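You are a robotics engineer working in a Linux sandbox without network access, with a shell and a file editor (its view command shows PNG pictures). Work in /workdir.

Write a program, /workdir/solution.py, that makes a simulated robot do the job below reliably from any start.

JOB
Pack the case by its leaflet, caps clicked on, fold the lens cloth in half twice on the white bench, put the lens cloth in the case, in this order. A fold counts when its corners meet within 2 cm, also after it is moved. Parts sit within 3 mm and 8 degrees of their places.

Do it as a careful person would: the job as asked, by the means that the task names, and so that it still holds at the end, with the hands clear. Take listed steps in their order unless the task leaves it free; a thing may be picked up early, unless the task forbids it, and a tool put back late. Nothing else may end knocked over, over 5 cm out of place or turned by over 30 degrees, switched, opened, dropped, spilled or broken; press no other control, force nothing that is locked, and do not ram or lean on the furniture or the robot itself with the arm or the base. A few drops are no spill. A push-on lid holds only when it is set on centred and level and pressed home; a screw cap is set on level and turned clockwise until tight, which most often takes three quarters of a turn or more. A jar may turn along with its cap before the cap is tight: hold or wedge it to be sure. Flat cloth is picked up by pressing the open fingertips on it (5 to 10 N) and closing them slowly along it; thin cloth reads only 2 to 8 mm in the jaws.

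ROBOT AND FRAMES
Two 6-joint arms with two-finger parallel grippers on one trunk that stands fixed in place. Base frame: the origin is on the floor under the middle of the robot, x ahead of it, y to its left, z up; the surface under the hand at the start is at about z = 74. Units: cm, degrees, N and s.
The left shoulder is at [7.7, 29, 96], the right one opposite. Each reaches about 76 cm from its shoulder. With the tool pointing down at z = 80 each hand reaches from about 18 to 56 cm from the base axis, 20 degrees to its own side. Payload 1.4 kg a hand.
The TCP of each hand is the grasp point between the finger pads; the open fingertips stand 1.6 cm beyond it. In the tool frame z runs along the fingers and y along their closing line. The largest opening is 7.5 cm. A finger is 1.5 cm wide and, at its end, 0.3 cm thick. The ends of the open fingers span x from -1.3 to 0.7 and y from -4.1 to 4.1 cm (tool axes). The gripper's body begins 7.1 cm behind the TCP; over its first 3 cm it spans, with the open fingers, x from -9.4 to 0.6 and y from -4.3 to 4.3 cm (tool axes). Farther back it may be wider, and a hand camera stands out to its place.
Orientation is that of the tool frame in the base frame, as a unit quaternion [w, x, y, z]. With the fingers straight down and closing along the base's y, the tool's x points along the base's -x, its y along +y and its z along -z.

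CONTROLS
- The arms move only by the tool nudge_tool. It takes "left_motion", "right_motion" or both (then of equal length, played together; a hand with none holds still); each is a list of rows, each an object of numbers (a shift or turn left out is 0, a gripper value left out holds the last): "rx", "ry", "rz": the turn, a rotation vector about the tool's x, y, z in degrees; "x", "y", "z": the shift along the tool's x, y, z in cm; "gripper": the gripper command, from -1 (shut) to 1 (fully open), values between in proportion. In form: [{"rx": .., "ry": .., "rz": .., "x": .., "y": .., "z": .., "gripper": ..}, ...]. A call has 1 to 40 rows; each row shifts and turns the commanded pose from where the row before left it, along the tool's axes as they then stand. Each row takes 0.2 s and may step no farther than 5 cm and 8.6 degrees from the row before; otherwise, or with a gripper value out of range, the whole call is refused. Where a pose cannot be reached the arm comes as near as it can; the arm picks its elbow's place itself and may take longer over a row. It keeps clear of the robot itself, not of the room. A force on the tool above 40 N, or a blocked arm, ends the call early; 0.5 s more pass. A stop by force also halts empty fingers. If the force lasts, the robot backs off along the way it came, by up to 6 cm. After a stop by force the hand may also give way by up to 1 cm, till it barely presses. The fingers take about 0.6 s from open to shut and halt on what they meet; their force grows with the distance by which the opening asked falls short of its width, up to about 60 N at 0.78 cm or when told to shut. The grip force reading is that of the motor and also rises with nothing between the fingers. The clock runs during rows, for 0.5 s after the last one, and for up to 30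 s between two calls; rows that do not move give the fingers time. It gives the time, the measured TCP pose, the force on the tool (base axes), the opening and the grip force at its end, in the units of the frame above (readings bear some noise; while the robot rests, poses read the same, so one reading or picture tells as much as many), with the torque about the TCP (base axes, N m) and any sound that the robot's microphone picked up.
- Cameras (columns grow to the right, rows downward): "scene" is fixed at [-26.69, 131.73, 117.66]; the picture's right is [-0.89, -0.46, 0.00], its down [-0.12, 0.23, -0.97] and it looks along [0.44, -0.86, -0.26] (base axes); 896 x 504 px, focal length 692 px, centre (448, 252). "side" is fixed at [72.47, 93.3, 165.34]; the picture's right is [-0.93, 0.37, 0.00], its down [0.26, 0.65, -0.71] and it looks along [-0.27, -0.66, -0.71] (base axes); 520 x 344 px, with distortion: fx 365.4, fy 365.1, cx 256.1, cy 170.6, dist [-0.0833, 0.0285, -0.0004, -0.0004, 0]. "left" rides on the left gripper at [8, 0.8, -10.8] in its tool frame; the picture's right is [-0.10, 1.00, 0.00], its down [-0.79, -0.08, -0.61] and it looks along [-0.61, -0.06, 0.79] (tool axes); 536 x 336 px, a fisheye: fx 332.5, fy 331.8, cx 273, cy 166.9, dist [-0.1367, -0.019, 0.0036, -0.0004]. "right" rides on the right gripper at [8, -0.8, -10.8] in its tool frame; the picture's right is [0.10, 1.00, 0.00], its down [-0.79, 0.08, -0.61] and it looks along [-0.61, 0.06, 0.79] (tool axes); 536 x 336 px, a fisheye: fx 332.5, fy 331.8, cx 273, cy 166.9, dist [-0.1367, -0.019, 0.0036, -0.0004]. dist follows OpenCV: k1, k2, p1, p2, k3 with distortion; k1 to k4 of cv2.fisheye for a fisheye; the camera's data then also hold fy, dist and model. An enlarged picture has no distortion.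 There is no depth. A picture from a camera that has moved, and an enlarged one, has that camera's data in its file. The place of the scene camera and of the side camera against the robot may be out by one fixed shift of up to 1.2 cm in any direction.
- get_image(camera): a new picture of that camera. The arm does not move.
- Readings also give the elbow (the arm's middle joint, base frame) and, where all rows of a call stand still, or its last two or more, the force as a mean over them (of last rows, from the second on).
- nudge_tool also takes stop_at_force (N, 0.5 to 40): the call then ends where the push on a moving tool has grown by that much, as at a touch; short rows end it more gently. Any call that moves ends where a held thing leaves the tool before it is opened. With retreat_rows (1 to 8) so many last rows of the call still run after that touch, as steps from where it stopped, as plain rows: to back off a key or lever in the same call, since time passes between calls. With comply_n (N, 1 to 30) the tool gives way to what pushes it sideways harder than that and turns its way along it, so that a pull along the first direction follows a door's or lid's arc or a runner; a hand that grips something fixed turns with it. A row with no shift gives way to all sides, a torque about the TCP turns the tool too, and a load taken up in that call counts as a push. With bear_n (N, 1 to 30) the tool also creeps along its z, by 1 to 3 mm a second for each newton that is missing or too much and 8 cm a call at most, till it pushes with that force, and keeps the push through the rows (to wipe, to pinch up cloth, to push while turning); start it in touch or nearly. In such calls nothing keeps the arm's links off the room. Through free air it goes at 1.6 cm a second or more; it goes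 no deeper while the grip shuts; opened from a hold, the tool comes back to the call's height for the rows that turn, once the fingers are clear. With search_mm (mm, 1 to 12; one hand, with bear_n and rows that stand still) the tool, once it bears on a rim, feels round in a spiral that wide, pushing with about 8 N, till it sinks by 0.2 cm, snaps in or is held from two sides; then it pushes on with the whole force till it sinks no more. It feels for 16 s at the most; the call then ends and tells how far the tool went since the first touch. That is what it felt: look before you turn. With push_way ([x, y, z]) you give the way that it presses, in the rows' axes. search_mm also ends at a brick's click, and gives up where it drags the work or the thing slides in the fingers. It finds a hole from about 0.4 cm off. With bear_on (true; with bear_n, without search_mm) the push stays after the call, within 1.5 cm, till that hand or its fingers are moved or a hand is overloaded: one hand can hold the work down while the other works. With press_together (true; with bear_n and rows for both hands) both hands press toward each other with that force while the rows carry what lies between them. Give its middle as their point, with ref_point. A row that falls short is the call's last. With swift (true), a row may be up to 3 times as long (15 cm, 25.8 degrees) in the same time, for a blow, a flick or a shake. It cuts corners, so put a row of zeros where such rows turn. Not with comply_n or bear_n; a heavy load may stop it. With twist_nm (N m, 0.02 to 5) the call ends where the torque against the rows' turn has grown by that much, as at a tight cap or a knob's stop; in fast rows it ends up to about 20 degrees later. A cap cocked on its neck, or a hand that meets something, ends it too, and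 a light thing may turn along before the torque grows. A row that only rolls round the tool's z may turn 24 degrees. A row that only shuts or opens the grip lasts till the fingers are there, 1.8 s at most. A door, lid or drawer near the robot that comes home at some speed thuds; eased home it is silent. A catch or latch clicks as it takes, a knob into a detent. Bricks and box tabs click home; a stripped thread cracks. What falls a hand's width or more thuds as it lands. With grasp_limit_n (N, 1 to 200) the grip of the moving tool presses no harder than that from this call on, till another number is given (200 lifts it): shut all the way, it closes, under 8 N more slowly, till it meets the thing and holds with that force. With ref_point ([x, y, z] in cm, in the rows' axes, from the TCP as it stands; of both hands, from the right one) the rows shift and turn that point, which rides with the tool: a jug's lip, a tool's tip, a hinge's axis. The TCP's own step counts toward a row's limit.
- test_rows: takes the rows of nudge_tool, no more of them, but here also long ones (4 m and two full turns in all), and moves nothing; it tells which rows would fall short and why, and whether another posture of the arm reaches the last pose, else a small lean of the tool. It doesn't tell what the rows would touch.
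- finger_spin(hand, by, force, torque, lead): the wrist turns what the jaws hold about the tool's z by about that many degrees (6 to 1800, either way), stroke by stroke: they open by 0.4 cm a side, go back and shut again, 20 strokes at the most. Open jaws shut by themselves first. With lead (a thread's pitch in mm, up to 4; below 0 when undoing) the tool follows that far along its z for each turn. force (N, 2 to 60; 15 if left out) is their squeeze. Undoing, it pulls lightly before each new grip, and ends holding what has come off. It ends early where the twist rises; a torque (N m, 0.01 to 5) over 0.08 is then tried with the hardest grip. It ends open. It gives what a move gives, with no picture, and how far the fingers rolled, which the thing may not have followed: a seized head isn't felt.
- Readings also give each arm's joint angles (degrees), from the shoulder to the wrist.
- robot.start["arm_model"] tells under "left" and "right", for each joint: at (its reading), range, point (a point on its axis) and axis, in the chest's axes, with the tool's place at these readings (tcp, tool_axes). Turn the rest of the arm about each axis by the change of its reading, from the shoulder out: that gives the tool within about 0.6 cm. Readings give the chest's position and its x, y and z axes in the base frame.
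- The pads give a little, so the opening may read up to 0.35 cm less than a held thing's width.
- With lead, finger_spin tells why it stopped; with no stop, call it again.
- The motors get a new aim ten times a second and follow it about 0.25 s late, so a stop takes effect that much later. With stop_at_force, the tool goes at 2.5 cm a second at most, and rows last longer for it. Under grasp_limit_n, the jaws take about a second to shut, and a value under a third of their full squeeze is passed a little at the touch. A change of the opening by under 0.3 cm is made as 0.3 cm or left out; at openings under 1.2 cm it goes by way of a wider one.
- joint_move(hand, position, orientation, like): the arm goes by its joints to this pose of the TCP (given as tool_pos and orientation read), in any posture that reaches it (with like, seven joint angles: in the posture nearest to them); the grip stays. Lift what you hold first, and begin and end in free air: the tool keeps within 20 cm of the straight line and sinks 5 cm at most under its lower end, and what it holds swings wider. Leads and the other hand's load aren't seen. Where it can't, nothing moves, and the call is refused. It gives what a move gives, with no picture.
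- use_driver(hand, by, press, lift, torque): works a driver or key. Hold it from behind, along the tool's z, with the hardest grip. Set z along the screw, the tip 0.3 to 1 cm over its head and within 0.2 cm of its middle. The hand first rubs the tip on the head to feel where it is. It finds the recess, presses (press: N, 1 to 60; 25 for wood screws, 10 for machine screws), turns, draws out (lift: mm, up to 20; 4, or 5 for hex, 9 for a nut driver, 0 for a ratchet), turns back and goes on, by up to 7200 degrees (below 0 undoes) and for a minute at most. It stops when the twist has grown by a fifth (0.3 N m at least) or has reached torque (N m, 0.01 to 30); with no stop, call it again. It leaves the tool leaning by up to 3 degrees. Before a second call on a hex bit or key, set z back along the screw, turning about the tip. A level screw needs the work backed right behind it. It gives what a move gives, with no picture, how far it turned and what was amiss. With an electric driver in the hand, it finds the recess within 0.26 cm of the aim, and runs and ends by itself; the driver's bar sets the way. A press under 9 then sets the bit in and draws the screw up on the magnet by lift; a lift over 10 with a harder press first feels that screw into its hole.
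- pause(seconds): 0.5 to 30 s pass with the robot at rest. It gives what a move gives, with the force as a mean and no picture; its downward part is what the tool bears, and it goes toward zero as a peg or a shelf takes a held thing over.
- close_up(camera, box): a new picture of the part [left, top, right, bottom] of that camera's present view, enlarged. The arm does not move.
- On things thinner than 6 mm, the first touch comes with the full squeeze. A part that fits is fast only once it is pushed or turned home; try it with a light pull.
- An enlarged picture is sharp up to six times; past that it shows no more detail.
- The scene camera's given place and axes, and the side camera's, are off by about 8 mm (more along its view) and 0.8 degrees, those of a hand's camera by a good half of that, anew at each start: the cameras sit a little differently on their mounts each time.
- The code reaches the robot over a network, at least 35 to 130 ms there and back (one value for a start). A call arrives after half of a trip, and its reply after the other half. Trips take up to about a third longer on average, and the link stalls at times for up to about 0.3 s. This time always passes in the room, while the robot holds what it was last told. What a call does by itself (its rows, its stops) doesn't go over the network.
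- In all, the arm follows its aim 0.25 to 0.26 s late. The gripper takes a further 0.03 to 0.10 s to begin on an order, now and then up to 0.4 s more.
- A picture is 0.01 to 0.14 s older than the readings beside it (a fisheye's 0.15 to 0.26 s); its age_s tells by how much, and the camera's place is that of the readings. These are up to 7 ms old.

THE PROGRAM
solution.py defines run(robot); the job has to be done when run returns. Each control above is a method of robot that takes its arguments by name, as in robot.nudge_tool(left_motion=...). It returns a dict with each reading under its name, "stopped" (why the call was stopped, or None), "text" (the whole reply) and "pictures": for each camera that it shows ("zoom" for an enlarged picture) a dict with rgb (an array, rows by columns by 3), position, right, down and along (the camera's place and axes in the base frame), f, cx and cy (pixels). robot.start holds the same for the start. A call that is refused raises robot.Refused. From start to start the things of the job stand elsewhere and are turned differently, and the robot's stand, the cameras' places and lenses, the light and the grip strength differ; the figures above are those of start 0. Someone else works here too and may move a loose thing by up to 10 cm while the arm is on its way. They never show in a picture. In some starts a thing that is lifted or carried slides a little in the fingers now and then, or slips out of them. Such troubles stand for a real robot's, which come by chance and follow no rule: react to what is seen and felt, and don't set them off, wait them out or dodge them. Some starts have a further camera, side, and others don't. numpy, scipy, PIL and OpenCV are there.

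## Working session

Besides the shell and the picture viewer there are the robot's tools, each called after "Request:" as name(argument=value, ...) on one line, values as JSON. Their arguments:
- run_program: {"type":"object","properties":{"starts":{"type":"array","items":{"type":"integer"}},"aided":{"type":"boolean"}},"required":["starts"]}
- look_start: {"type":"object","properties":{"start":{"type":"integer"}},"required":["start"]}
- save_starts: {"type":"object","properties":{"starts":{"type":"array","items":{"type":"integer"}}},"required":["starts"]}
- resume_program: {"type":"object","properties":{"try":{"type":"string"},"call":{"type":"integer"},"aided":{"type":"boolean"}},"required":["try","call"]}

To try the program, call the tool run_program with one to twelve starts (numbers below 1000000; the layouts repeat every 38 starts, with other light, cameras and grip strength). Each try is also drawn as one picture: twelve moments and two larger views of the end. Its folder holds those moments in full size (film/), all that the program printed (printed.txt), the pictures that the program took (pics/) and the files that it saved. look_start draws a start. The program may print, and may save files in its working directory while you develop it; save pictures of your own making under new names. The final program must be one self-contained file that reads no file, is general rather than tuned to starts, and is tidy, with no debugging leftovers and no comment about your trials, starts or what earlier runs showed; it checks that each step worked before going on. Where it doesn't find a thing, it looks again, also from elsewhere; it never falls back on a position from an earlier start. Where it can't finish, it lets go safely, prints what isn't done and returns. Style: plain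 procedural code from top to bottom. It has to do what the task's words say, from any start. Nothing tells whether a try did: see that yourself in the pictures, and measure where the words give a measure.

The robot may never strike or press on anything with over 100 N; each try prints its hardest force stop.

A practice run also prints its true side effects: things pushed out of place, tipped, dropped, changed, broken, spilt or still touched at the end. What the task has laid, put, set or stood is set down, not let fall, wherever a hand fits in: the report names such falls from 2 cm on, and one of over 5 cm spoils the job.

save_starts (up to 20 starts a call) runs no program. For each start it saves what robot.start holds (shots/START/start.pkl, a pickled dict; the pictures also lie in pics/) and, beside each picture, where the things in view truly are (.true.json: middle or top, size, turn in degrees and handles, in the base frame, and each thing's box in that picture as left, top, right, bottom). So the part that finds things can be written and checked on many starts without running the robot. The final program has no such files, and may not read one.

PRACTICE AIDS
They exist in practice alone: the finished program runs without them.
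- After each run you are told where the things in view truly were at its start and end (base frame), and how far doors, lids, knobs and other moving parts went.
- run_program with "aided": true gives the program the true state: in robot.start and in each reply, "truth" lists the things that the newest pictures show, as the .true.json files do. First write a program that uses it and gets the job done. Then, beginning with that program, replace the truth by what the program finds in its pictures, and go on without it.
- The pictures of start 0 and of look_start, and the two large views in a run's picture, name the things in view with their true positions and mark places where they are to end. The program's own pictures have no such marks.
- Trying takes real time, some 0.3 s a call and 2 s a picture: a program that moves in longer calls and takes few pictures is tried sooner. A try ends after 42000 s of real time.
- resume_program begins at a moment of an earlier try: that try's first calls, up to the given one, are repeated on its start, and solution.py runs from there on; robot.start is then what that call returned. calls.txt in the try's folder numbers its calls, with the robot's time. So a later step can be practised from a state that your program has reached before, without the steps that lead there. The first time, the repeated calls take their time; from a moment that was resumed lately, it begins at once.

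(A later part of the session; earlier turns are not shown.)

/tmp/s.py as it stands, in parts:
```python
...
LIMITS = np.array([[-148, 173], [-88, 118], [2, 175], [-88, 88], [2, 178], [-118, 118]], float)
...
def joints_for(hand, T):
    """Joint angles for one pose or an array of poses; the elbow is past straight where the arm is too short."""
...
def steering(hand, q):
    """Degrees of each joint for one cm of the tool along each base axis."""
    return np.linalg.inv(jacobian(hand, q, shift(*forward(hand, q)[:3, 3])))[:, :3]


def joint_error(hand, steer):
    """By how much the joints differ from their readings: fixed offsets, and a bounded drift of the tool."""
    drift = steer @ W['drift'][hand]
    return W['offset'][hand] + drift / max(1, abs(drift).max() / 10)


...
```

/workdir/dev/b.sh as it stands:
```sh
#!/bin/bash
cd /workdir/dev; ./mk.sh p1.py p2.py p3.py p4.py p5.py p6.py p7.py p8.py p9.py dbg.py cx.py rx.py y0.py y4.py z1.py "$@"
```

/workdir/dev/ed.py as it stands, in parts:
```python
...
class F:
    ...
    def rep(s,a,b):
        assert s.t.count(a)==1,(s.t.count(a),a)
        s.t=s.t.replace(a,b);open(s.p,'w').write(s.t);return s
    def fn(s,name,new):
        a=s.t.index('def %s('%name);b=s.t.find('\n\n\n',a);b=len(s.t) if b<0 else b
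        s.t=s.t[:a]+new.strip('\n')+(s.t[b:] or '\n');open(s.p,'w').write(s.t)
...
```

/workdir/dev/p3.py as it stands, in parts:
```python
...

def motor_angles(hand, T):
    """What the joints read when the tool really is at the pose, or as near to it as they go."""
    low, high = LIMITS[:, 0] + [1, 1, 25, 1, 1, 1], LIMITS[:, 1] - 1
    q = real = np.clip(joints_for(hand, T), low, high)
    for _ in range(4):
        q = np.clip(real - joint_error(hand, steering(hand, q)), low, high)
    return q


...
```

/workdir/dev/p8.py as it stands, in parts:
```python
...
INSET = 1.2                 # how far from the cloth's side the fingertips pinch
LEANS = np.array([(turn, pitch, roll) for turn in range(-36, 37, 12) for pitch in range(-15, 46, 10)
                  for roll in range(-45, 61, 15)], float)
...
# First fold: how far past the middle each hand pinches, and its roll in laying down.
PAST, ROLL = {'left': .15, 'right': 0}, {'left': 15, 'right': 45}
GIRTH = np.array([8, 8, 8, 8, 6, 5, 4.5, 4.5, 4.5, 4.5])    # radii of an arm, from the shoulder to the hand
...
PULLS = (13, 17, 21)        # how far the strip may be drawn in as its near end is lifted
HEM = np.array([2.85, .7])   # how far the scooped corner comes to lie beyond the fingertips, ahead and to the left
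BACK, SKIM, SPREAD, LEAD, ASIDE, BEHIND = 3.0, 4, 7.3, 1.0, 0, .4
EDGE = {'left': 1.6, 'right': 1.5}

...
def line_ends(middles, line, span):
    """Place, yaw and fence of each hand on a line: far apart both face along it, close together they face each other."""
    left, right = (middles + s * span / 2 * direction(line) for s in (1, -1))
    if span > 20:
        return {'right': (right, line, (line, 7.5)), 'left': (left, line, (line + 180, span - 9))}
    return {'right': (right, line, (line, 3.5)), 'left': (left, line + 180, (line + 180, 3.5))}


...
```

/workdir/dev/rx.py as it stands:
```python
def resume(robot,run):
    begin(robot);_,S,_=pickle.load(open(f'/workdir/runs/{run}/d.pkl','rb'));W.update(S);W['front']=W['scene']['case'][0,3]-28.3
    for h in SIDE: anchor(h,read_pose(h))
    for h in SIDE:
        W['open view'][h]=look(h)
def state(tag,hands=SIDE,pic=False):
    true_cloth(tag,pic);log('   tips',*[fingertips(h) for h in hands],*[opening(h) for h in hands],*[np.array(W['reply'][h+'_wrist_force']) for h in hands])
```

```bash
cd /workdir/dev; cat p9.py; cat z1.py; echo ----; cat z2.py; echo ----; cat z4.py; echo ----; cat z9.py; echo ---; cat rim.py; cat ed.py
```

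```text
# ---------------------------------------------------------------- the job

def let_cloth_go():
    """Lowers what the hands hold of the cloth, lets go and gets the hands out of the way."""
    holding = [hand for hand in SIDE if opening(hand) < 1.2]
    if holding:
        follow(paths_to({hand: tool_now(hand) for hand in holding},
                        {hand: shift(z=on_map(W['floor'], fingertips(hand)) + 1.5 - fingertips(hand)[2]) @ tool_now(hand)
                         for hand in holding}, 1))
        unpinch(holding, 4)
    back_off()
    park_both()


def fold_cloth():
    """Folds the cloth twice, looking at its outline before and after each step. Gives the packet's rectangle."""
    piece = rectangle(W['cloth']) if len(W['cloth']) else (apply(W['scene']['case'], [-8, 35, 0])[:2], 90, 40, 40)
    piece, slides = rectangle(see_cloth('left', piece)), 0
    side = (piece[2] + piece[3]) / 2
    for _ in range(10):
        try:
            if min(piece[2:]) > .75 * side:
                slides += 1
                if slides > 4 or not bring_near(piece):
                    note(('stage', 'FLAT', piece))
                    piece = fold_first(piece)
            elif piece[3] > .75 * side:
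                note(('stage', 'STRIP', piece))
                piece = fold_second(piece)
            elif piece[2] < .75 * side:
                note(('stage', 'PACKET', piece))
                return piece
        except Trouble:
            note(('trouble',))
            let_cloth_go()
        piece = rectangle(see_cloth('left', piece), piece[1])
    raise Trouble('the cloth does not get folded')


def run(robot):
    W.update({'robot': robot, 'reply': robot.start, 'heard': '', 'active': None, 'command': {}, 'open view': {},
              'scene': {}, 'lost': {}, 'missed': [], 'clicked': set(), 'adrift': set(),
              'whites': {hand: [] for hand in SIDE}})
    for key, value in (('offset', np.zeros(6)), ('drift', np.zeros(3)), ('mount', np.eye(4)), ('sag', np.zeros(6)),
                       ('squeeze', 200)):
        W[key] = dict.fromkeys(SIDE, value)
    to_do = ['packing the case', 'folding the cloth', 'putting the cloth in the case']
    try:
        views = survey()
        W['front'], W['cloth'] = find_front(views), cloth_outline(views)[0]
        pack_case()
        to_do.pop(0)
        note(('stage', 'PACKED', None))
        W['floor'] = floor_map(1.5)
        packet = fold_cloth()
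        to_do.pop(0)
        stow(packet, packet[1] + 135)
        to_do.pop(0)
        park(W['active'])
    except Trouble as trouble:
        note(('trouble',))
        print('Not done: %s, as %s.' % (', '.join(to_do) or 'parking the hand', trouble))
        with contextlib.suppress(Trouble):
            let_cloth_go() if 'floor' in W else back_off()



FR={};H=['left'];MOCK=os.getcwd().startswith('/tmp/mock');CC=[None]
_call3=call
def call(tool_name,**a):
    r=_call3(tool_name,**a)
    for t in r.get('truth',[]):
        if t['name']=='lens cloth' and 'own_corners' in t: CC[0]=(len(CALLS),np.array(t['own_corners']));CALLS[-1]['corners']=CC[0][1]
    return r
def tc(): return CC[0][1] if CC[0] and CC[0][0]==len(CALLS) else true_cloth() if 'truth' in W['robot'].start and not MOCK else None
def st(tag,pic=False):
    r=tc()
    if r is None: return
    u=FR.get('u',np.array([1.,0]))
    if FR.get('follow'): u=direction(bearing(fingertips(W['active'])[:2]-r[:,:2].mean(0))+135)
    M=np.c_[u,[-u[1],u[0]]];o=r[2,:2] if FR.get('follow') or 'o' not in FR else FR['o'];c=(r[:,:2]-o)@M;d=norm(r[:,None]-r[None])
    tp=[np.r_[(fingertips(h)[:2]-o)@M,fingertips(h)[2]-74].round(1) for h in (['left'] if not FR.get('follow') else [W['active']])]
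    log(f'{tag:7s} u',c[:,0].round(1),'v',c[:,1].round(1),'z',(r[:,2]-74).round(1),'max',d.max().round(1),'w',opening('left'),opening('right'),*tp,len(CALLS))
    if pic: scenepic(tag,r.mean(0)+[-4,-6,2],half=(85,50))
    return r
def gaps(r): return '%.1f/%.1f'%(norm(r[:,None]-r[None]).max(),norm((r[:,None]-r[None])[...,:2]).max())
_note1=note
def note(tag):
    if type(tag)==tuple:
        if tag[0]=='stage':
            log('STAGE',tag[1],'call',len(CALLS),W['reply']['time_s'],round(time.time()-T0),tag[2]);dump()
            if tag[1]=='PACKED' and 'truth' in W['robot'].start and not MOCK: verdict()
            c=tc()
            if tag[1]=='STRIP' and c is not None: c=c[:,:2];FR.update(u=unit(c[0]+c[3]-c[1]-c[2]),o=c[2]);st('strip')
            if tag[1]=='PACKET': FR['follow']=1
        elif tag[0]=='scoop':
            _,t,ends,way=tag;way=np.r_[way,0];r=tc();c=np.zeros((4,3)) if r is None else np.c_[(r[:,:2]-FR['o'])@np.c_[FR['u'],[-FR['u'][1],FR['u'][0]]],r[:,2]-74]
            log('  ',t,*['| %.1f %.1f %.1f'%((fingertips(h)-(ends[h]@TIP)[:3,3])@way+opening(h)/2,np.degrees(tool_now(h)[2,1]*np.sign(tool_now(h)[:3,1]@way)),opening(h)) for h in SIDE if h in ends],c[:,int(abs(way[1])>.7)].round(1),c[1:3,2].round(1))
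        elif tag[0] in('fold','drag','aim','cost') or tag[0]=='pair' and tag[1]>6: log(*tag)
        else: _note1(tag)
    elif tag.endswith('2') or tag in('nipped','left','dragged'):
        r=st(tag,tag in FR.get('pics',('rel2','end2')))
        if tag in('rel2','end2','left') and r is not None: print(tag,gaps(r),end=' ')
    elif tag=='rel':
        c=tc()
        if c is None: return
        U=unit((c[1]+c[2]-c[0]-c[3])[:2]);u,v=c[:,:2]@U,c[:,:2]@direction(bearing(U)-90)
        print('fold 1 gap %.1f %.1f shear %.1f %.1f'%(v[0]-v[3],v[1]-v[2],u[0]-u[3],u[1]-u[2]),end=' ')
T0=time.time()
if MOCK:
    def cloth_share(*a): return 0
    def pack_case(_p=pack_case):
        if os.environ.get('PACK'): return _p()
        for n in ORDER: W['scene'][n]=goal_of(n)
    def see_cloth(hand,piece):
        if min(piece[2:])>18: piece=(*piece[:2],28.2,28.2)
        return spots((*piece[:2],piece[2]+.5,piece[3]+.5),np.array([-1,-1,1,1]),np.array([-1,1,1,-1]))
----

_run=run
def run(robot):
    try: _run(robot)
    except Exception: log(traceback.format_exc());print('CRASH',traceback.format_exc()[-200:])
    log('END',len(CALLS),W['reply']['time_s'],round(time.time()-T0))
    if 'truth' in robot.start and not MOCK: verdict();st('end')
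    dump()
----

def pack_case(): pass
def verdict(): pass
def stow(*a): pass
_run4=run
def run(robot):
    globals().update(VAR.get(START,{}))
    if START in VAR: print(VAR[START])
    try: _run4(robot)
    except Exception: log(traceback.format_exc());print('CRASH',traceback.format_exc()[-200:])
    dump()
VAR={}
def tipstate(tag,way,stays):
    r=tc();c=np.zeros((4,3)) if r is None else np.c_[(r[:,:2]-FR['o'])@np.c_[FR['u'],[-FR['u'][1],FR['u'][0]]],r[:,2]-74]
    log('  ',tag,*['| %.2f %.1f %.1f'%(fingertips(h)@way+opening(h)/2-stays[h],np.degrees(tool_now(h)[2,1]*np.sign(tool_now(h)[:3,1]@way)),opening(h)) for h in SIDE],c[:,0].round(1),c[1:3,2].round(1))
----

FR['pics']=()
_note2=note
def note(tag):
    _note2(tag)
    if tag in ZOOM and not MOCK:
        v=look('left');z=close_look(v,fingertips('left')*[1,1,0]+[0,0,75 if tag in('free2','rel2') else fingertips('left')[2]+.5],5);save(tag,cv2.resize((z['image']*z['white']).clip(0,255).astype(np.uint8)[...,::-1],(240,240),interpolation=cv2.INTER_AREA))
ZOOM=('lifted2','laid2','free2','rel2')
def starts(k,n=12): return [2204+38*(k+i//3)+(11,4,30)[i%3] for i in range(n)]
---
from stg import *
def P(x): u,v,z=x[:3];return '%s d %s e %s z %.1f %.1f %.1f %.1f =%.1f'%(f((u[1]+u[2]-u[0]-u[3])/2,(v[1]+v[2]-v[0]-v[3])/2),f(u[1]-u[2],v[1]-v[2]),f(u[0]-u[3],v[0]-v[3]),*z[[3,0,1,2]],x[3])
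for r in sys.argv[1:]:
    for d in sorted(glob.glob('/workdir/runs/%s_*'%r)):
        try: R=rows(d+'/log.txt');a=R['rel2'][-1];b=R['left']
        except Exception: continue
        print(d[-4:],P(a),'|%d|'%len(b),P(b[-1]))
import sys
class F:
    def __init__(s,p): s.p='/workdir/dev/'+p;s.t=open(s.p).read()
    def rep(s,a,b):
        assert s.t.count(a)==1,(s.t.count(a),a)
        s.t=s.t.replace(a,b);open(s.p,'w').write(s.t);return s
    def fn(s,name,new):
        a=s.t.index('def %s('%name);b=s.t.find('\n\n\n',a);b=len(s.t) if b<0 else b
        s.t=s.t[:a]+new.strip('\n')+(s.t[b:] or '\n');open(s.p,'w').write(s.t)
    def add(s,new): s.t=s.t.rstrip('\n')+'\n\n\n'+new.strip('\n')+'\n\n\n';open(s.p,'w').write(s.t)
```

```bash
cd /workdir/dev; cat p1.py; cat p7.py
```

```text
"""Packs the lens care kit by its leaflet, folds the lens cloth twice and lays it in the case.

Lengths are in cm and angles in degrees. Poses are 4 x 4 matrices in the base frame.
"""
import contextlib
import functools

import cv2
import numpy as np
from scipy.spatial import ConvexHull
from scipy.spatial.transform import Rotation

BENCH = 74.0
SIDE, OTHER = {'left': 1.0, 'right': -1.0}, {'left': 'right', 'right': 'left'}
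LIMITS = np.array([[-148, 173], [-88, 118], [2, 175], [-88, 88], [2, 178], [-118, 118]], float)
UPPER_ARM, FOREARM, ELBOW_BEND = 26.4, np.hypot(24.5, 6.0), np.arctan2(24.5, 6.0)
FULL_OPEN = 7.5

# Colours are relative to the white of the bench.
COLOUR = {
    'blue': (.23, .39, .63), 'foam': (.3, .3, .33), 'black': (.27, .27, .28), 'glass': (.53, .53, .56),
    'silver': (1.08, 1.08, 1.09), 'pink': (1.11, .96, .95), 'tan': (.7, .53, .36), 'bristle': (.33, .3, .28),
    'red': (.8, .25, .23), 'mint': (.7, .88, .75), 'white': (1.15, 1.15, 1.14), 'teal': (.34, .72, .82),
    'green': (.32, .66, .41), 'yellow': (1.02, .84, .2), 'cloth': (1.05, .92, .48)}

# Outline of each round part from its foot up: (height, radius, colour of the band that ends here).
PROFILE = {
    'loupe': [(0, 2.1, ''), (1.42, 2.1, 'black'), (1.42, 1.78, 'black'), (3.59, 1.78, 'black'), (3.59, 1.28, 'black'),
              (3.2, 1.28, 'black'), (3.2, 0, 'glass')],
    'tin': [(0, 2.21, ''), (.09, 2.3, 'silver'), (2.37, 2.3, 'silver'), (2.37, 2.04, 'silver'), (3.03, 2.04, 'silver'),
            (3.2, 1.81, 'silver'), (3.2, 0, 'pink')],
    'blower': [(0, 1.8, ''), (.1, 1.89, 'red'), (1.6, 1.89, 'red'), (2.6, 2.24, 'red'), (4.3, 2.24, 'red'),
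               (6.2, .8, 'red'), (6.2, .57, 'red'), (9.2, .24, 'black'), (9.2, 0, 'black')],
    'brush': [(0, 1, ''), (.08, 1.07, 'tan'), (4.22, 1.07, 'tan'), (4.22, .94, 'tan'), (5.26, .94, 'silver'),
              (6.88, 1.16, 'bristle'), (7.58, .63, 'bristle'), (7.58, 0, 'bristle')],
    'cleaner': [(0, 1.64, ''), (.06, 1.7, 'teal'), (1.82, 1.7, 'teal'), (4.82, 1.7, 'white'), (5.84, 1.7, 'teal'),
                (6.04, 1.49, 'teal'), (6.04, 1.09, 'teal'), (7.04, 1.09, 'white'), (7.04, .6, 'white'),
                (8.15, .6, 'white'), (8.15, 0, 'white')],
    'swab tube': [(0, 1.28, ''), (5.92, 1.28, 'mint'), (5.92, 1.05, 'mint'), (6.67, 1.05, 'mint'), (6.86, .78, 'mint'),
                  (6.86, 0, 'white')],
    'tin cap': [(0, 2.31, ''), (.09, 2.4, 'yellow'), (1.05, 2.4, 'yellow'), (1.14, 2.31, 'yellow'), (1.14, 0, 'yellow')],
    'swab cap': [(0, 1.33, ''), (.06, 1.39, 'green'), (1.24, 1.39, 'green'), (1.34, 1.29, 'green'), (1.34, 0, 'green')],
    'cleaner cap': [(0, 1.35, ''), (.1, 1.45, 'white'), (2.46, 1.45, 'white'), (2.54, 1.37, 'white'), (2.54, 0, 'white')]}
SHAPE = {name: np.array([p[:2] for p in outline], float) for name, outline in PROFILE.items()}

# The case, in its own frame: the origin is under its middle and the pockets lie toward +y.
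CASE_HALF, CASE_RIM, DIVIDER, FOAM_TOP, CASE_FLOOR = np.array([9.7, 16.1]), 2.22, 2.42, 1.76, .42
FOAM_MIDDLE, FOAM_HALF = np.array([0, 9.49]), np.array([9.34, 6.24])
BAY_MIDDLE, BAY_HALF = np.array([0, -6.4]), np.array([9.3, 9.3])
POCKET = {'loupe': (-6.2, 6.4, 2.15), 'tin': (-6.2, 12.6, 2.35), 'blower': (0, 6.4, 1.95),
          'brush': (0, 12.6, 1.15), 'cleaner': (6.2, 6.4, 1.76), 'swab tube': (6.2, 12.6, 1.35)}

W = {}      # the robot, its latest readings and all that is known about the scene


class Trouble(Exception):
    """A step could not be done."""


# ---------------------------------------------------------------- geometry and arm model

def rot(v):
    return cv2.Rodrigues(np.radians(np.asarray(v, float)))[0]


def pose(R, p):
    T = np.eye(4)
    T[:3, :3], T[:3, 3] = R, p
    return T


def shift(x=0.0, y=0.0, z=0.0):
    return pose(np.eye(3), [x, y, z])


def twist(v):
    """The pose of a six-vector: shift, then rotation vector."""
    return pose(rot(v[3:]), v[:3])


def inv(T):
    return pose(T[:3, :3].T, -T[:3, :3].T @ T[:3, 3])


def between(A, B):
    """The six-vector that leads from pose A to pose B, in A's axes."""
    D = inv(A) @ B
    return np.r_[D[:3, 3], Rotation.from_matrix(D[:3, :3]).as_rotvec(degrees=True)]


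def apply(T, points):
    return np.asarray(points, float) @ T[:3, :3].T + T[:3, 3]


def norm(v):
    return np.linalg.norm(v, axis=-1)


def unit(v):
    return v / (norm(v)[..., None] + 1e-12)


def direction(angle):
    return np.stack([np.cos(np.radians(angle)), np.sin(np.radians(angle))], -1)


def bearing(v):
    return np.degrees(np.arctan2(v[1], v[0]))


def tool(p, yaw=0.0, pitch=0.0):
    """Fingers down at p, leaning forward by pitch and turned about the vertical by yaw."""
    return pose(rot([0, 0, yaw]) @ rot([0, 180 - pitch, 0]), p)


def chain(hand, q):
    """The tool's pose, and a point and the direction of each joint axis, at joint angles q."""
    s = SIDE[hand]
    points = np.array([[6, 30 * s, 92], [8, 30 * s, 96], [8, 30 * s, 122.4], [32.5, 30 * s, 128.4],
                       [39.9, 30 * s, 128.4], [43.4, 30 * s, 128.4]])
    axes = np.array([[0, 0, -s], [0, 1, 0], [0, 1, 0], [0, 1, 0], [0, 0, s], [-s, 0, 0]])
    T, moved_points, moved_axes = np.eye(4), [], []
    for p, a, angle in zip(points, axes, q - np.array([0, 0, 90, 0, 90, 0])):
        moved_points.append(apply(T, p))
        moved_axes.append(T[:3, :3] @ a)
        R = rot(a * angle)
        T = T @ pose(R, p - R @ p)
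    return T @ tool([56.53, 30 * s, 124.0], 0, 90), np.array(moved_points), np.array(moved_axes)


def forward(hand, q):
    return chain(hand, q)[0]


def joints_for(hand, T):
    """Joint angles for one pose or an array of poses; the elbow is past straight where the arm is too short."""
    s = SIDE[hand]
    x, z, p = T[..., :3, 0], T[..., :3, 2], T[..., :3, 3]
    wrist = p - 16.63 * z - 4.4 * x - [6, 30 * s, 96]
    azimuth = np.arctan2(wrist[..., 1], wrist[..., 0])
    c, n = np.cos(azimuth), np.sin(azimuth)
    z_out, z_side = z[..., 0] * c + z[..., 1] * n, z[..., 1] * c - z[..., 0] * n
    x_out, x_side = x[..., 0] * c + x[..., 1] * n, x[..., 1] * c - x[..., 0] * n
    dip = np.arctan2(-z[..., 2], z_out)
    dip = np.where(dip < -np.pi / 2, dip + 2 * np.pi, dip)
    swing = np.arcsin(np.clip(z_side, -1, 1))
    r = np.hypot(wrist[..., 0], wrist[..., 1]) - 2 - 7.4 * np.cos(dip)
    h = wrist[..., 2] + 7.4 * np.sin(dip)
    k = (r * r + h * h - UPPER_ARM ** 2 - FOREARM ** 2) / (2 * UPPER_ARM * FOREARM)
    bend = np.arccos(np.clip(k, -1, 1))
    shoulder = np.arctan2(r, h) - np.arctan2(FOREARM * np.sin(bend), UPPER_ARM + FOREARM * np.cos(bend))
    elbow = bend - ELBOW_BEND
    roll = np.arctan2(np.cos(swing) * x_side - np.sin(swing) * (x_out * np.cos(dip) - x[..., 2] * np.sin(dip)),
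                      -x_out * np.sin(dip) - x[..., 2] * np.cos(dip))
    return np.degrees(np.stack([-s * azimuth, shoulder, elbow + np.pi / 2 - 3 * np.maximum(k - 1, 0),
                                dip - shoulder - elbow, np.pi / 2 + s * swing, -s * roll], -1))


def joint_room(hand, T):
    """How many degrees the nearest joint stays from its limit or the elbow from straight."""
    q = np.array([joints_for(hand, T), joints_for(hand, shift(*-W['drift'][hand]) @ T) - W['offset'][hand]])
    return np.minimum(np.minimum(q - LIMITS[:, 0], LIMITS[:, 1] - q).min(-1), (q[..., 2] - 22) / 2).min(0)


def jacobian(hand, q, T):
    """Shift and turn of the frame T, in its own axes, for one degree of each joint."""
    _, points, axes = chain(hand, q)
    return np.vstack([(np.radians(np.cross(axes, T[:3, 3] - points)) @ T[:3, :3]).T, (axes @ T[:3, :3]).T])


def read_pose(hand):
    return forward(hand, read_joints(hand))


def read_joints(hand):
    """The joints' readings, refined by the finer reading of the tool's place."""
    q = np.delete(W['reply'][hand + '_joint angles'], 2)
    here = forward(hand, q)[:3, 3]
    J = jacobian(hand, q, shift(*here))[:3]
    return q + J.T @ np.linalg.solve(J @ J.T + .03 * np.eye(3), W['reply'][hand + '_tool_pos'] - here)


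def steering(hand, q):
    """Degrees of each joint for one cm of the tool along each base axis."""
    return np.linalg.inv(jacobian(hand, q, shift(*forward(hand, q)[:3, 3])))[:, :3]


def joint_error(hand, steer):
    """By how much the joints differ from their readings: fixed offsets, and a bounded drift of the tool."""
    drift = steer @ W['drift'][hand]
    return W['offset'][hand] + drift / max(1, abs(drift).max() / 10)


def tool_now(hand):
    """Where the tool really is, by the calibration."""
    q = read_joints(hand)
    return forward(hand, q + joint_error(hand, steering(hand, q)))


def height_of(name):
    return SHAPE[name][:, 0].max()


def opening(hand):
    return W['reply'][hand + '_width']


# ---------------------------------------------------------------- seeing the cloth

CELL = .25
MAP_X, MAP_Y = np.arange(10, 95, CELL), np.arange(-55, 75, CELL)


def top_view(views, z=BENCH + .15):
    """The bench seen from above, put together from the views, and where any of them shows it."""
    places = grid_points(MAP_X, MAP_Y, z)
    total, sight = np.zeros((len(places), 3)), np.zeros(len(places))
    for view in views:
        pixels, eye = project(view, places), view['camera'][:3, 3] - places
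        weight = usable(view, pixels) * (30 * eye[:, 2] / norm(eye) ** 2) ** 6
        total += sample(view['image'], pixels) * weight[:, None]
        sight += weight
    return (total / (sight[:, None] + 1e-12)).reshape(len(MAP_X), len(MAP_Y), 3), sight.reshape(len(MAP_X), -1) > .003


def yellowness(colours):
    """1 for the cloth and 0 for the bench, in light and in shade."""
    red, green, blue = np.moveaxis(colours, -1, 0)
    return np.clip((1 - blue / (green + 1e-3)) / .55, 0, 1) * (green > .7 * red) * (red > .95 * green) * (red > .25)


def find_front(views):
    """The x at which the bench begins."""
    image, seen = top_view(views, BENCH)
    pale = (image.min(2) > .55) & (image.min(2) > .8 * image.max(2)) | (yellowness(image) > .5)
    span = abs(MAP_Y - W['scene']['case'][1, 3] - 10) < 40
    off = ((seen & ~pale)[:, span].sum(1) >= .7 * seen[:, span].sum(1))
    nearest = min(T[0, 3] for T in W['scene'].values())
    return MAP_X[off & (MAP_X < nearest)].max(initial=17) + 1


def cloth_outline(views):
    """Points around the largest yellow patch, and those of them beyond which nothing is seen."""
    image, seen = top_view(views)
    yellow = (seen & (yellowness(image) > .5)).astype(np.uint8)
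    contours = cv2.findContours(cv2.morphologyEx(yellow, cv2.MORPH_OPEN, np.ones((3, 3))), cv2.RETR_EXTERNAL,
                                cv2.CHAIN_APPROX_NONE)[0]
    contour = max(contours, key=cv2.contourArea, default=None)
    if contour is None or cv2.contourArea(contour) * CELL ** 2 < 35:
        return np.zeros((0, 2)), np.zeros((0, 2))
    columns, rows = contour[:, 0].T
    outline = np.c_[MAP_X[rows], MAP_Y[columns]]
    return outline, outline[cv2.erode(seen.astype(np.uint8), np.ones((5, 5)))[rows, columns] == 0]


def rectangle(outline, line=90):
    """The smallest rectangle around the points: middle, the axis nearest to the line, width along it, and length."""
    (x, y), sizes, angle = cv2.minAreaRect(outline.astype(np.float32))
    k = round((line - angle) / 90)
    return np.array([x, y]), angle + 90 * k, sizes[k % 2] - .5, sizes[1 - k % 2] - .5


def spots(piece, ahead, across):
    """Points of a rectangle, by shares of its half length and half width."""
    middle, line, width, length = piece
    return (middle + np.multiply.outer(ahead, direction(line - 90)) * length / 2
            + np.multiply.outer(across, direction(line)) * width / 2)


def see_cloth(hand, piece):
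    """Looks at the cloth, which is thought to be this rectangle, till all of its outline is seen."""
    views, need = [], np.ones(8)
    targets = spots(piece, [-1, -1, -1, 0, 1, 1, 1, 0], [-1, 0, 1, 1, 1, 0, -1, -1])
    for attempt in range(8):
        hand, T, worth = best_view([hand] if attempt < 4 else SIDE, np.c_[targets, np.full(len(need), BENCH)], need)
        use(hand)
        travel(hand, T, FULL_OPEN)
        views.append(look(hand))
        outline, unsure = cloth_outline(views)
        if len(unsure) < .01 * len(outline):
            return outline
        need = need * (1 - .8 * worth)
        if len(unsure):
            unsure = unsure[::1 + len(unsure) // 8]
            targets = np.vstack([targets, unsure + 3 * unit(unsure - outline.mean(0))])
            need = np.r_[need / 3, np.ones(len(unsure))]
    raise Trouble('the cloth is not in plain sight')


def see_edge(view, start, along, inward):
    """How far inward of the stretch from start to start + along the view shows an edge of the cloth, or None."""
    across = np.arange(-3, 3.01, .05)
    places = start + np.linspace(0, 1, 15)[:, None, None] * along + across[:, None] * inward
    pixels = project(view, np.dstack([places, np.full(places.shape[:2], BENCH + .15)]))
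    yellow, seen = yellowness(sample(view['image'], pixels)), usable(view, pixels)
    steps = np.where(seen[:, 12:] & seen[:, :-12], yellow[:, 12:] - yellow[:, :-12], 0)
    found = [np.average(across[6:-6], weights=np.maximum(s - .7 * s.max(), 0)) for s in steps if s.max() > .5]
    return np.median(found) if len(found) > 3 else None


def see_corner(view, place, course, leg=1.5, height=.15):
    """The corner of the cloth that lies near the place and points along the course, or None if it is hidden.

    It is the corner of the right angle that just holds the cloth's tip, over legs of the given length.
    """
    steps = np.arange(-3 - leg, 4, .05)
    places = place + steps[:, None, None] * direction(course - 45) + steps[:, None] * direction(course + 45)
    pixels = project(view, np.dstack([places, np.full(places.shape[:2], BENCH + height)]))
    seen = usable(view, pixels)
    yellow = ((yellowness(sample(view['image'], pixels)) > .5) & seen).astype(np.uint8)
    cells = np.argwhere(cv2.morphologyEx(yellow, cv2.MORPH_OPEN, np.ones((5, 5))))
    if not len(cells):
        return None
    i, j = cells[cells.sum(1) > cells.sum(1).max() - leg / .05].max(0)
    plain = 10 < min(i, j) and max(i, j) < len(steps) - 6 and seen[norm(places - places[i, j]) < .7].all()
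    return places[i, j] if plain else None


def cloth_share(view, place, reach):
    """How much of the bench within reach of the place the view shows to be cloth."""
    pixels = project(view, grid_points(*(np.linspace(-reach, reach, 9) + place[:, None])))
    return (usable(view, pixels) & (yellowness(sample(view['image'], pixels)) > .5)).mean()
```

```bash
cd /workdir/dev; cp p8.py p8_v13.py; cp p3.py p3_v13.py; python3 - <<'E'
from ed import F
F('p3.py').fn('motor_angles','''
def within_limits(q):
    """The nearest joint angles that are safe; an arm that is too short still points the same way."""
    bend = np.clip(27 - q[2], 0, 13)
    return np.clip(q - [0, bend / 2, 0, bend / 2, 0, 0], LIMITS[:, 0] + [1, 1, 25, 1, 1, 1], LIMITS[:, 1] - 1)


def motor_angles(hand, T):
    """What the joints read when the tool really is at the pose, or as near to it as they go."""
    q = real = within_limits(joints_for(hand, T))
    for _ in range(4):
        q = within_limits(real - joint_error(hand, steering(hand, q)))
    return q
''')
f=F('p8.py')
f.rep("for pitch in range(-15, 46, 10)","for pitch in (-15, -5, 5, 15, 25, 35, 40, 45)")
f.rep("{'left': .15, 'right': 0}","{'left': .4, 'right': .1}")
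f.rep("HEM = np.array([2.85, .7])   #","HEM = np.array([2.7, .55])  #")
f.rep("EDGE = {'left': 1.6, 'right': 1.5}","EDGE = {'left': 3.0, 'right': 1.3}")
f.rep("(right, line, (line, 3.5)), 'left': (left, line + 180, (line + 180, 3.5))}","(right, line, (line, 2.4)), 'left': (left, line + 180, (line + 180, 2.4))}")
E
cat > v.py <<'E'


ZOOM=('lifted2','laid2','free2','rel2')
E
./b.sh z2.py; cat mock.py | head -80; (timeout 550 python3 mock.py 11 26 2 | tail -20)
```

```text
"""kinematic stand-in for the robot, to catch crashes offline: python3 mock.py layout [file]"""
import sys,os,pickle,time,numpy as np,cv2
os.chdir('/workdir');sys.path.insert(0,'dev')
from lay import truth
M={};exec(open('dev/p1.py').read()+open('dev/p2.py').read(),M);globals().update({k:v for k,v in M.items() if k[0]!='_'})
NAMES={'polish tin':'tin','eye loupe':'loupe','lens brush':'brush','dust blower':'blower','swab tube':'swab tube','lens cleaner':'cleaner','cleaner cap':'cleaner cap','swab cap':'swab cap','polish cap':'tin cap','blue case':'case'}
M['hand_hulls']=lambda w:[ConvexHull([[x,k*(w/2+y),z] for z,xs,ys in ((1.55,(.65,-.8),(0,.3)),(-7.1,(.7,-9.4),(0,2.2))) for x in xs for y in ys]).equations for k in (1,-1)]
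class Robot:
    class Refused(Exception): pass
    def __init__(s,lay):
        s.T=truth(lay);s.scene={NAMES[n]:shift(t['centre'][0],t['centre'][1],74) for n,t in s.T.items() if n in NAMES}
        s.cmd={h:tool([30.6,12.9*SIDE[h],95.9]) for h in SIDE};s.q={h:joints_for(h,s.cmd[h]) for h in SIDE};s.w={h:7.5 for h in SIDE};s.t=0;s.held={};s.n=0
        s.start=s.reply();s.start['truth']=list(s.T.values())
    def reply(s,text=''):
        r={'stopped':None,'text':text,'time_s':s.t}
        for h in SIDE:
            T=forward(h,s.q[h]);r.update({h+'_tool_pos':T[:3,3],h+'_orientation':np.roll(Rotation.from_matrix(T[:3,:3]).as_quat(),1),h+'_width':s.w[h],h+'_joint angles':np.insert(s.q[h],2,0),h+'_wrist_force':np.zeros(3),h+'_gripper_force':0,h+'_moment':np.zeros(3)})
        r['truth']=[{'name':k,'centre':apply(s.scene[n],[0,0,1.2 if n=='case' else SHAPE[n][:,0].max()/2]),'tilt':0} for k,n in NAMES.items()]
        return r
    def floor(s,n,P):
        c=apply(inv(s.scene['case']),P[:3,3])
        if n+' cap' not in SHAPE and n not in POCKET:
            b={'tin cap':'tin','swab cap':'swab tube','cleaner cap':'cleaner'}[n]
            if norm(s.scene[b][:2,3]-P[:2,3])<1: return s.scene[b][2,3]+{'tin':2.4,'swab tube':5.9,'cleaner':6.0}[b]
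        if (abs(c[:2])<CASE_HALF).all(): return 74+(CASE_FLOOR if n in POCKET and norm(c[:2]-POCKET[n][:2])<.3 else FOAM_TOP)
        return 74
    def step(s,h,g=None):
        q=joints_for(h,s.cmd[h])
        if not np.isfinite(q).all(): print('MOCK unreachable',h,s.cmd[h][:3,3]);return
        d=np.array([.15,.9,.3,.45,.45,.4]);q=q-[0,-.15,0,0,0,0];s.q[h]=np.clip(np.clip(s.q[h],q-d,q+d),*LIMITS.T);T=forward(h,s.q[h])
        if h in s.held:
            n,G=s.held[h];P=T@G;f=s.floor(n,P)
            if P[2,3]<f:
                T=shift(0,0,f-P[2,3])@T;s.q[h]=joints_for(h,T)
            s.scene[n]=T@G
        z=apply(T,[.7,0,1.6])[2]
        if z<74.1: T=shift(0,0,74.1-z)@T;s.q[h]=joints_for(h,T)
        if g is not None:
            w=(g+1)*3.75;s.w[h]=max(w,.2*(z<74.5))
            for n in SHAPE:
                p=apply(inv(s.scene[n]),apply(T,[0,0,.8]));R=SHAPE[n][:,1].max()
                if norm(p[:2])<1.2 and -.3<p[2]<SHAPE[n][:,0].max()+.3 and (h not in s.held or s.held[h][0]==n):
                    if w<2*R:
                        s.w[h]=2*R-.1
                        if h not in s.held: G=inv(T)@s.scene[n];G[1,3]=0;s.held[h]=(n,G)
                    elif h in s.held: del s.held[h];P=s.scene[n];s.scene[n]=shift(P[0,3],P[1,3],s.floor(n,P))
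    def nudge_tool(s,left_motion=None,right_motion=None,**k):
        s.n+=1
        for h,rows in (('left',left_motion),('right',right_motion)):
            assert rows is None or 0<len(rows)<=40
            for r in rows or []:
                v=np.array([r.get(a,0) for a in ('x','y','z','rx','ry','rz')]);assert norm(v[:3])<=5 and norm(v[3:])<=8.6,v
                s.cmd[h]=s.cmd[h]@twist(v);s.step(h,r.get('gripper'));s.t+=.2
        s.t+=.6;return s.reply('heard: snap' if any('cap' in n and s.scene[n][2,3]<s.floor(n,s.scene[n])+.02 and s.scene[n][2,3]>76 for n,_ in s.held.values()) else '')
    def pause(s,seconds): s.t+=seconds;return s.reply()
    def joint_move(s,hand,position,orientation,like=None):
        s.cmd[hand]=pose(Rotation.from_quat(np.roll(orientation,-1)).as_matrix(),position);s.step(hand);s.t+=1;return s.reply()
    def cam(s,h):
        z=unit(np.array([-.61,-.06*SIDE[h],.79]));x=unit(np.cross([-.79,-.08*SIDE[h],-.61],z));T=forward(h,s.q[h])
        return {'tool':T,'camera':T@pose(np.array([x,np.cross(z,x),z]).T,[8,.8*SIDE[h],-10.8]),'opening':s.w[h],'other hand':(forward(OTHER[h],s.q[OTHER[h]]),s.w[OTHER[h]]),'f':np.array([332.5,332.5]),'centre':np.array([273,167.]),'dist':np.array([-.1367,-.019,.0036,-.0004]),'image':np.zeros((336,536,3))}
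    def draw(s,v):
        h,w=v['image'].shape[:2];U=np.mgrid[:h,:w][::-1].reshape(2,-1).T.astype(float);i,c=expect(v,U,s.scene)
        d=rays(v,U);o=v['camera'][:3,3];P=o+d*((74-o[2])/d[:,2:]);C=np.array(s.T['lens cloth']['corners'])[:,:2]
        ins=np.array([np.cross(C[j]-C[j-1],P[:,:2]-C[j-1]) for j in range(4)]);c[(i==-1)&((ins>0).all(0)|(ins<0).all(0))]=COLOUR['cloth']
        c[(i==-1)&(P[:,0]<s.scene['case'][0,3]-31)]=(.3,.6,.8);c[i==-2]=.22
        T=v['camera'];p={'rgb':cv2.GaussianBlur((c.reshape(h,w,3)*170+np.random.randn(h,w,3)*3).clip(0,255),(0,0),.7).astype(np.uint8),'position':T[:3,3],'right':T[:3,0],'down':T[:3,1],'along':T[:3,2],'f':v['f'][0],'cx':v['centre'][0],'cy':v['centre'][1]}
        if v['dist'] is not None: p.update(model='fisheye',dist=v['dist'],fy=v['f'][1])
        return p
    def get_image(s,camera): return {'pictures':{camera:s.draw(s.cam(camera))} if camera in SIDE else {camera:s.draw(s.cam('left'))},'truth':[s.T['lens cloth']]}
    def close_up(s,camera,box):
        if camera not in SIDE: return {'pictures':{'zoom':s.draw(s.cam('left'))}}
        v=s.cam(camera);assert 0<=box[0]<box[2]<=536 and 0<=box[1]<box[3]<=336,box
        z=rays(v,np.array([(box[0]+box[2])/2,(box[1]+box[3])/2]));x=unit(np.cross(v['camera'][:3,1],z));v['camera'][:3,:3]=np.array([x,np.cross(z,x),z]).T
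        v.update(dist=None,f=np.full(2,332.*300/(box[2]-box[0])),centre=np.full(2,150.),image=np.zeros((300,300,3)));return {'pictures':{'zoom':s.draw(v)}}
if __name__=='__main__':
    import warnings;warnings.simplefilter('ignore',DeprecationWarning)
    src=open('solution.py').read();os.makedirs('/tmp/mock',exist_ok=True)
    for lay in sys.argv[1:]:
        os.chdir('/workdir');R=Robot(int(lay));os.chdir('/tmp/mock');G={};exec(compile(src,'/workdir/solution.py','exec'),G);t0=time.time();G['run'](R)
        print('MOCK',lay,'done',R.n,'calls',round(R.t),'s sim',round(time.time()-t0),'s real')
MOCK 11 done 121 calls 312 s sim 63 s real
MOCK 26 done 123 calls 311 s sim 67 s real
MOCK 2 done 141 calls 369 s sim 70 s real
```

```bash
cd /workdir/dev; python3 - <<'E'
from ed import F
f=F('mock.py')
f.rep("os.chdir('/tmp/mock');G={}","D='/tmp/mock'+(lay if os.environ.get('SEP') else '');os.makedirs(D,exist_ok=True);os.chdir(D);G={}")
E
export OMP_NUM_THREADS=1 OPENBLAS_NUM_THREADS=1
(SEP=1 nohup python3 -u mock.py $(seq 0 2 37) > /tmp/m0.txt 2>&1 &) ; (SEP=1 nohup python3 -u mock.py $(seq 1 2 37) > /tmp/m1.txt 2>&1 &) ; sleep 5; grep -n "trouble" dbg.py cx.py rx.py y0.py y4.py | cut -c1-250
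```

```text
y4.py:42:    elif k=='trouble': log('  TROUBLE',traceback.format_exc().split('\n')[-2])
```

```bash
cd /workdir/dev; ./b.sh z2.py z9.py; wc -l ../solution.py; python3 -m py_compile ../solution.py && echo ok
```

```text
2422 ../solution.py
ok
```

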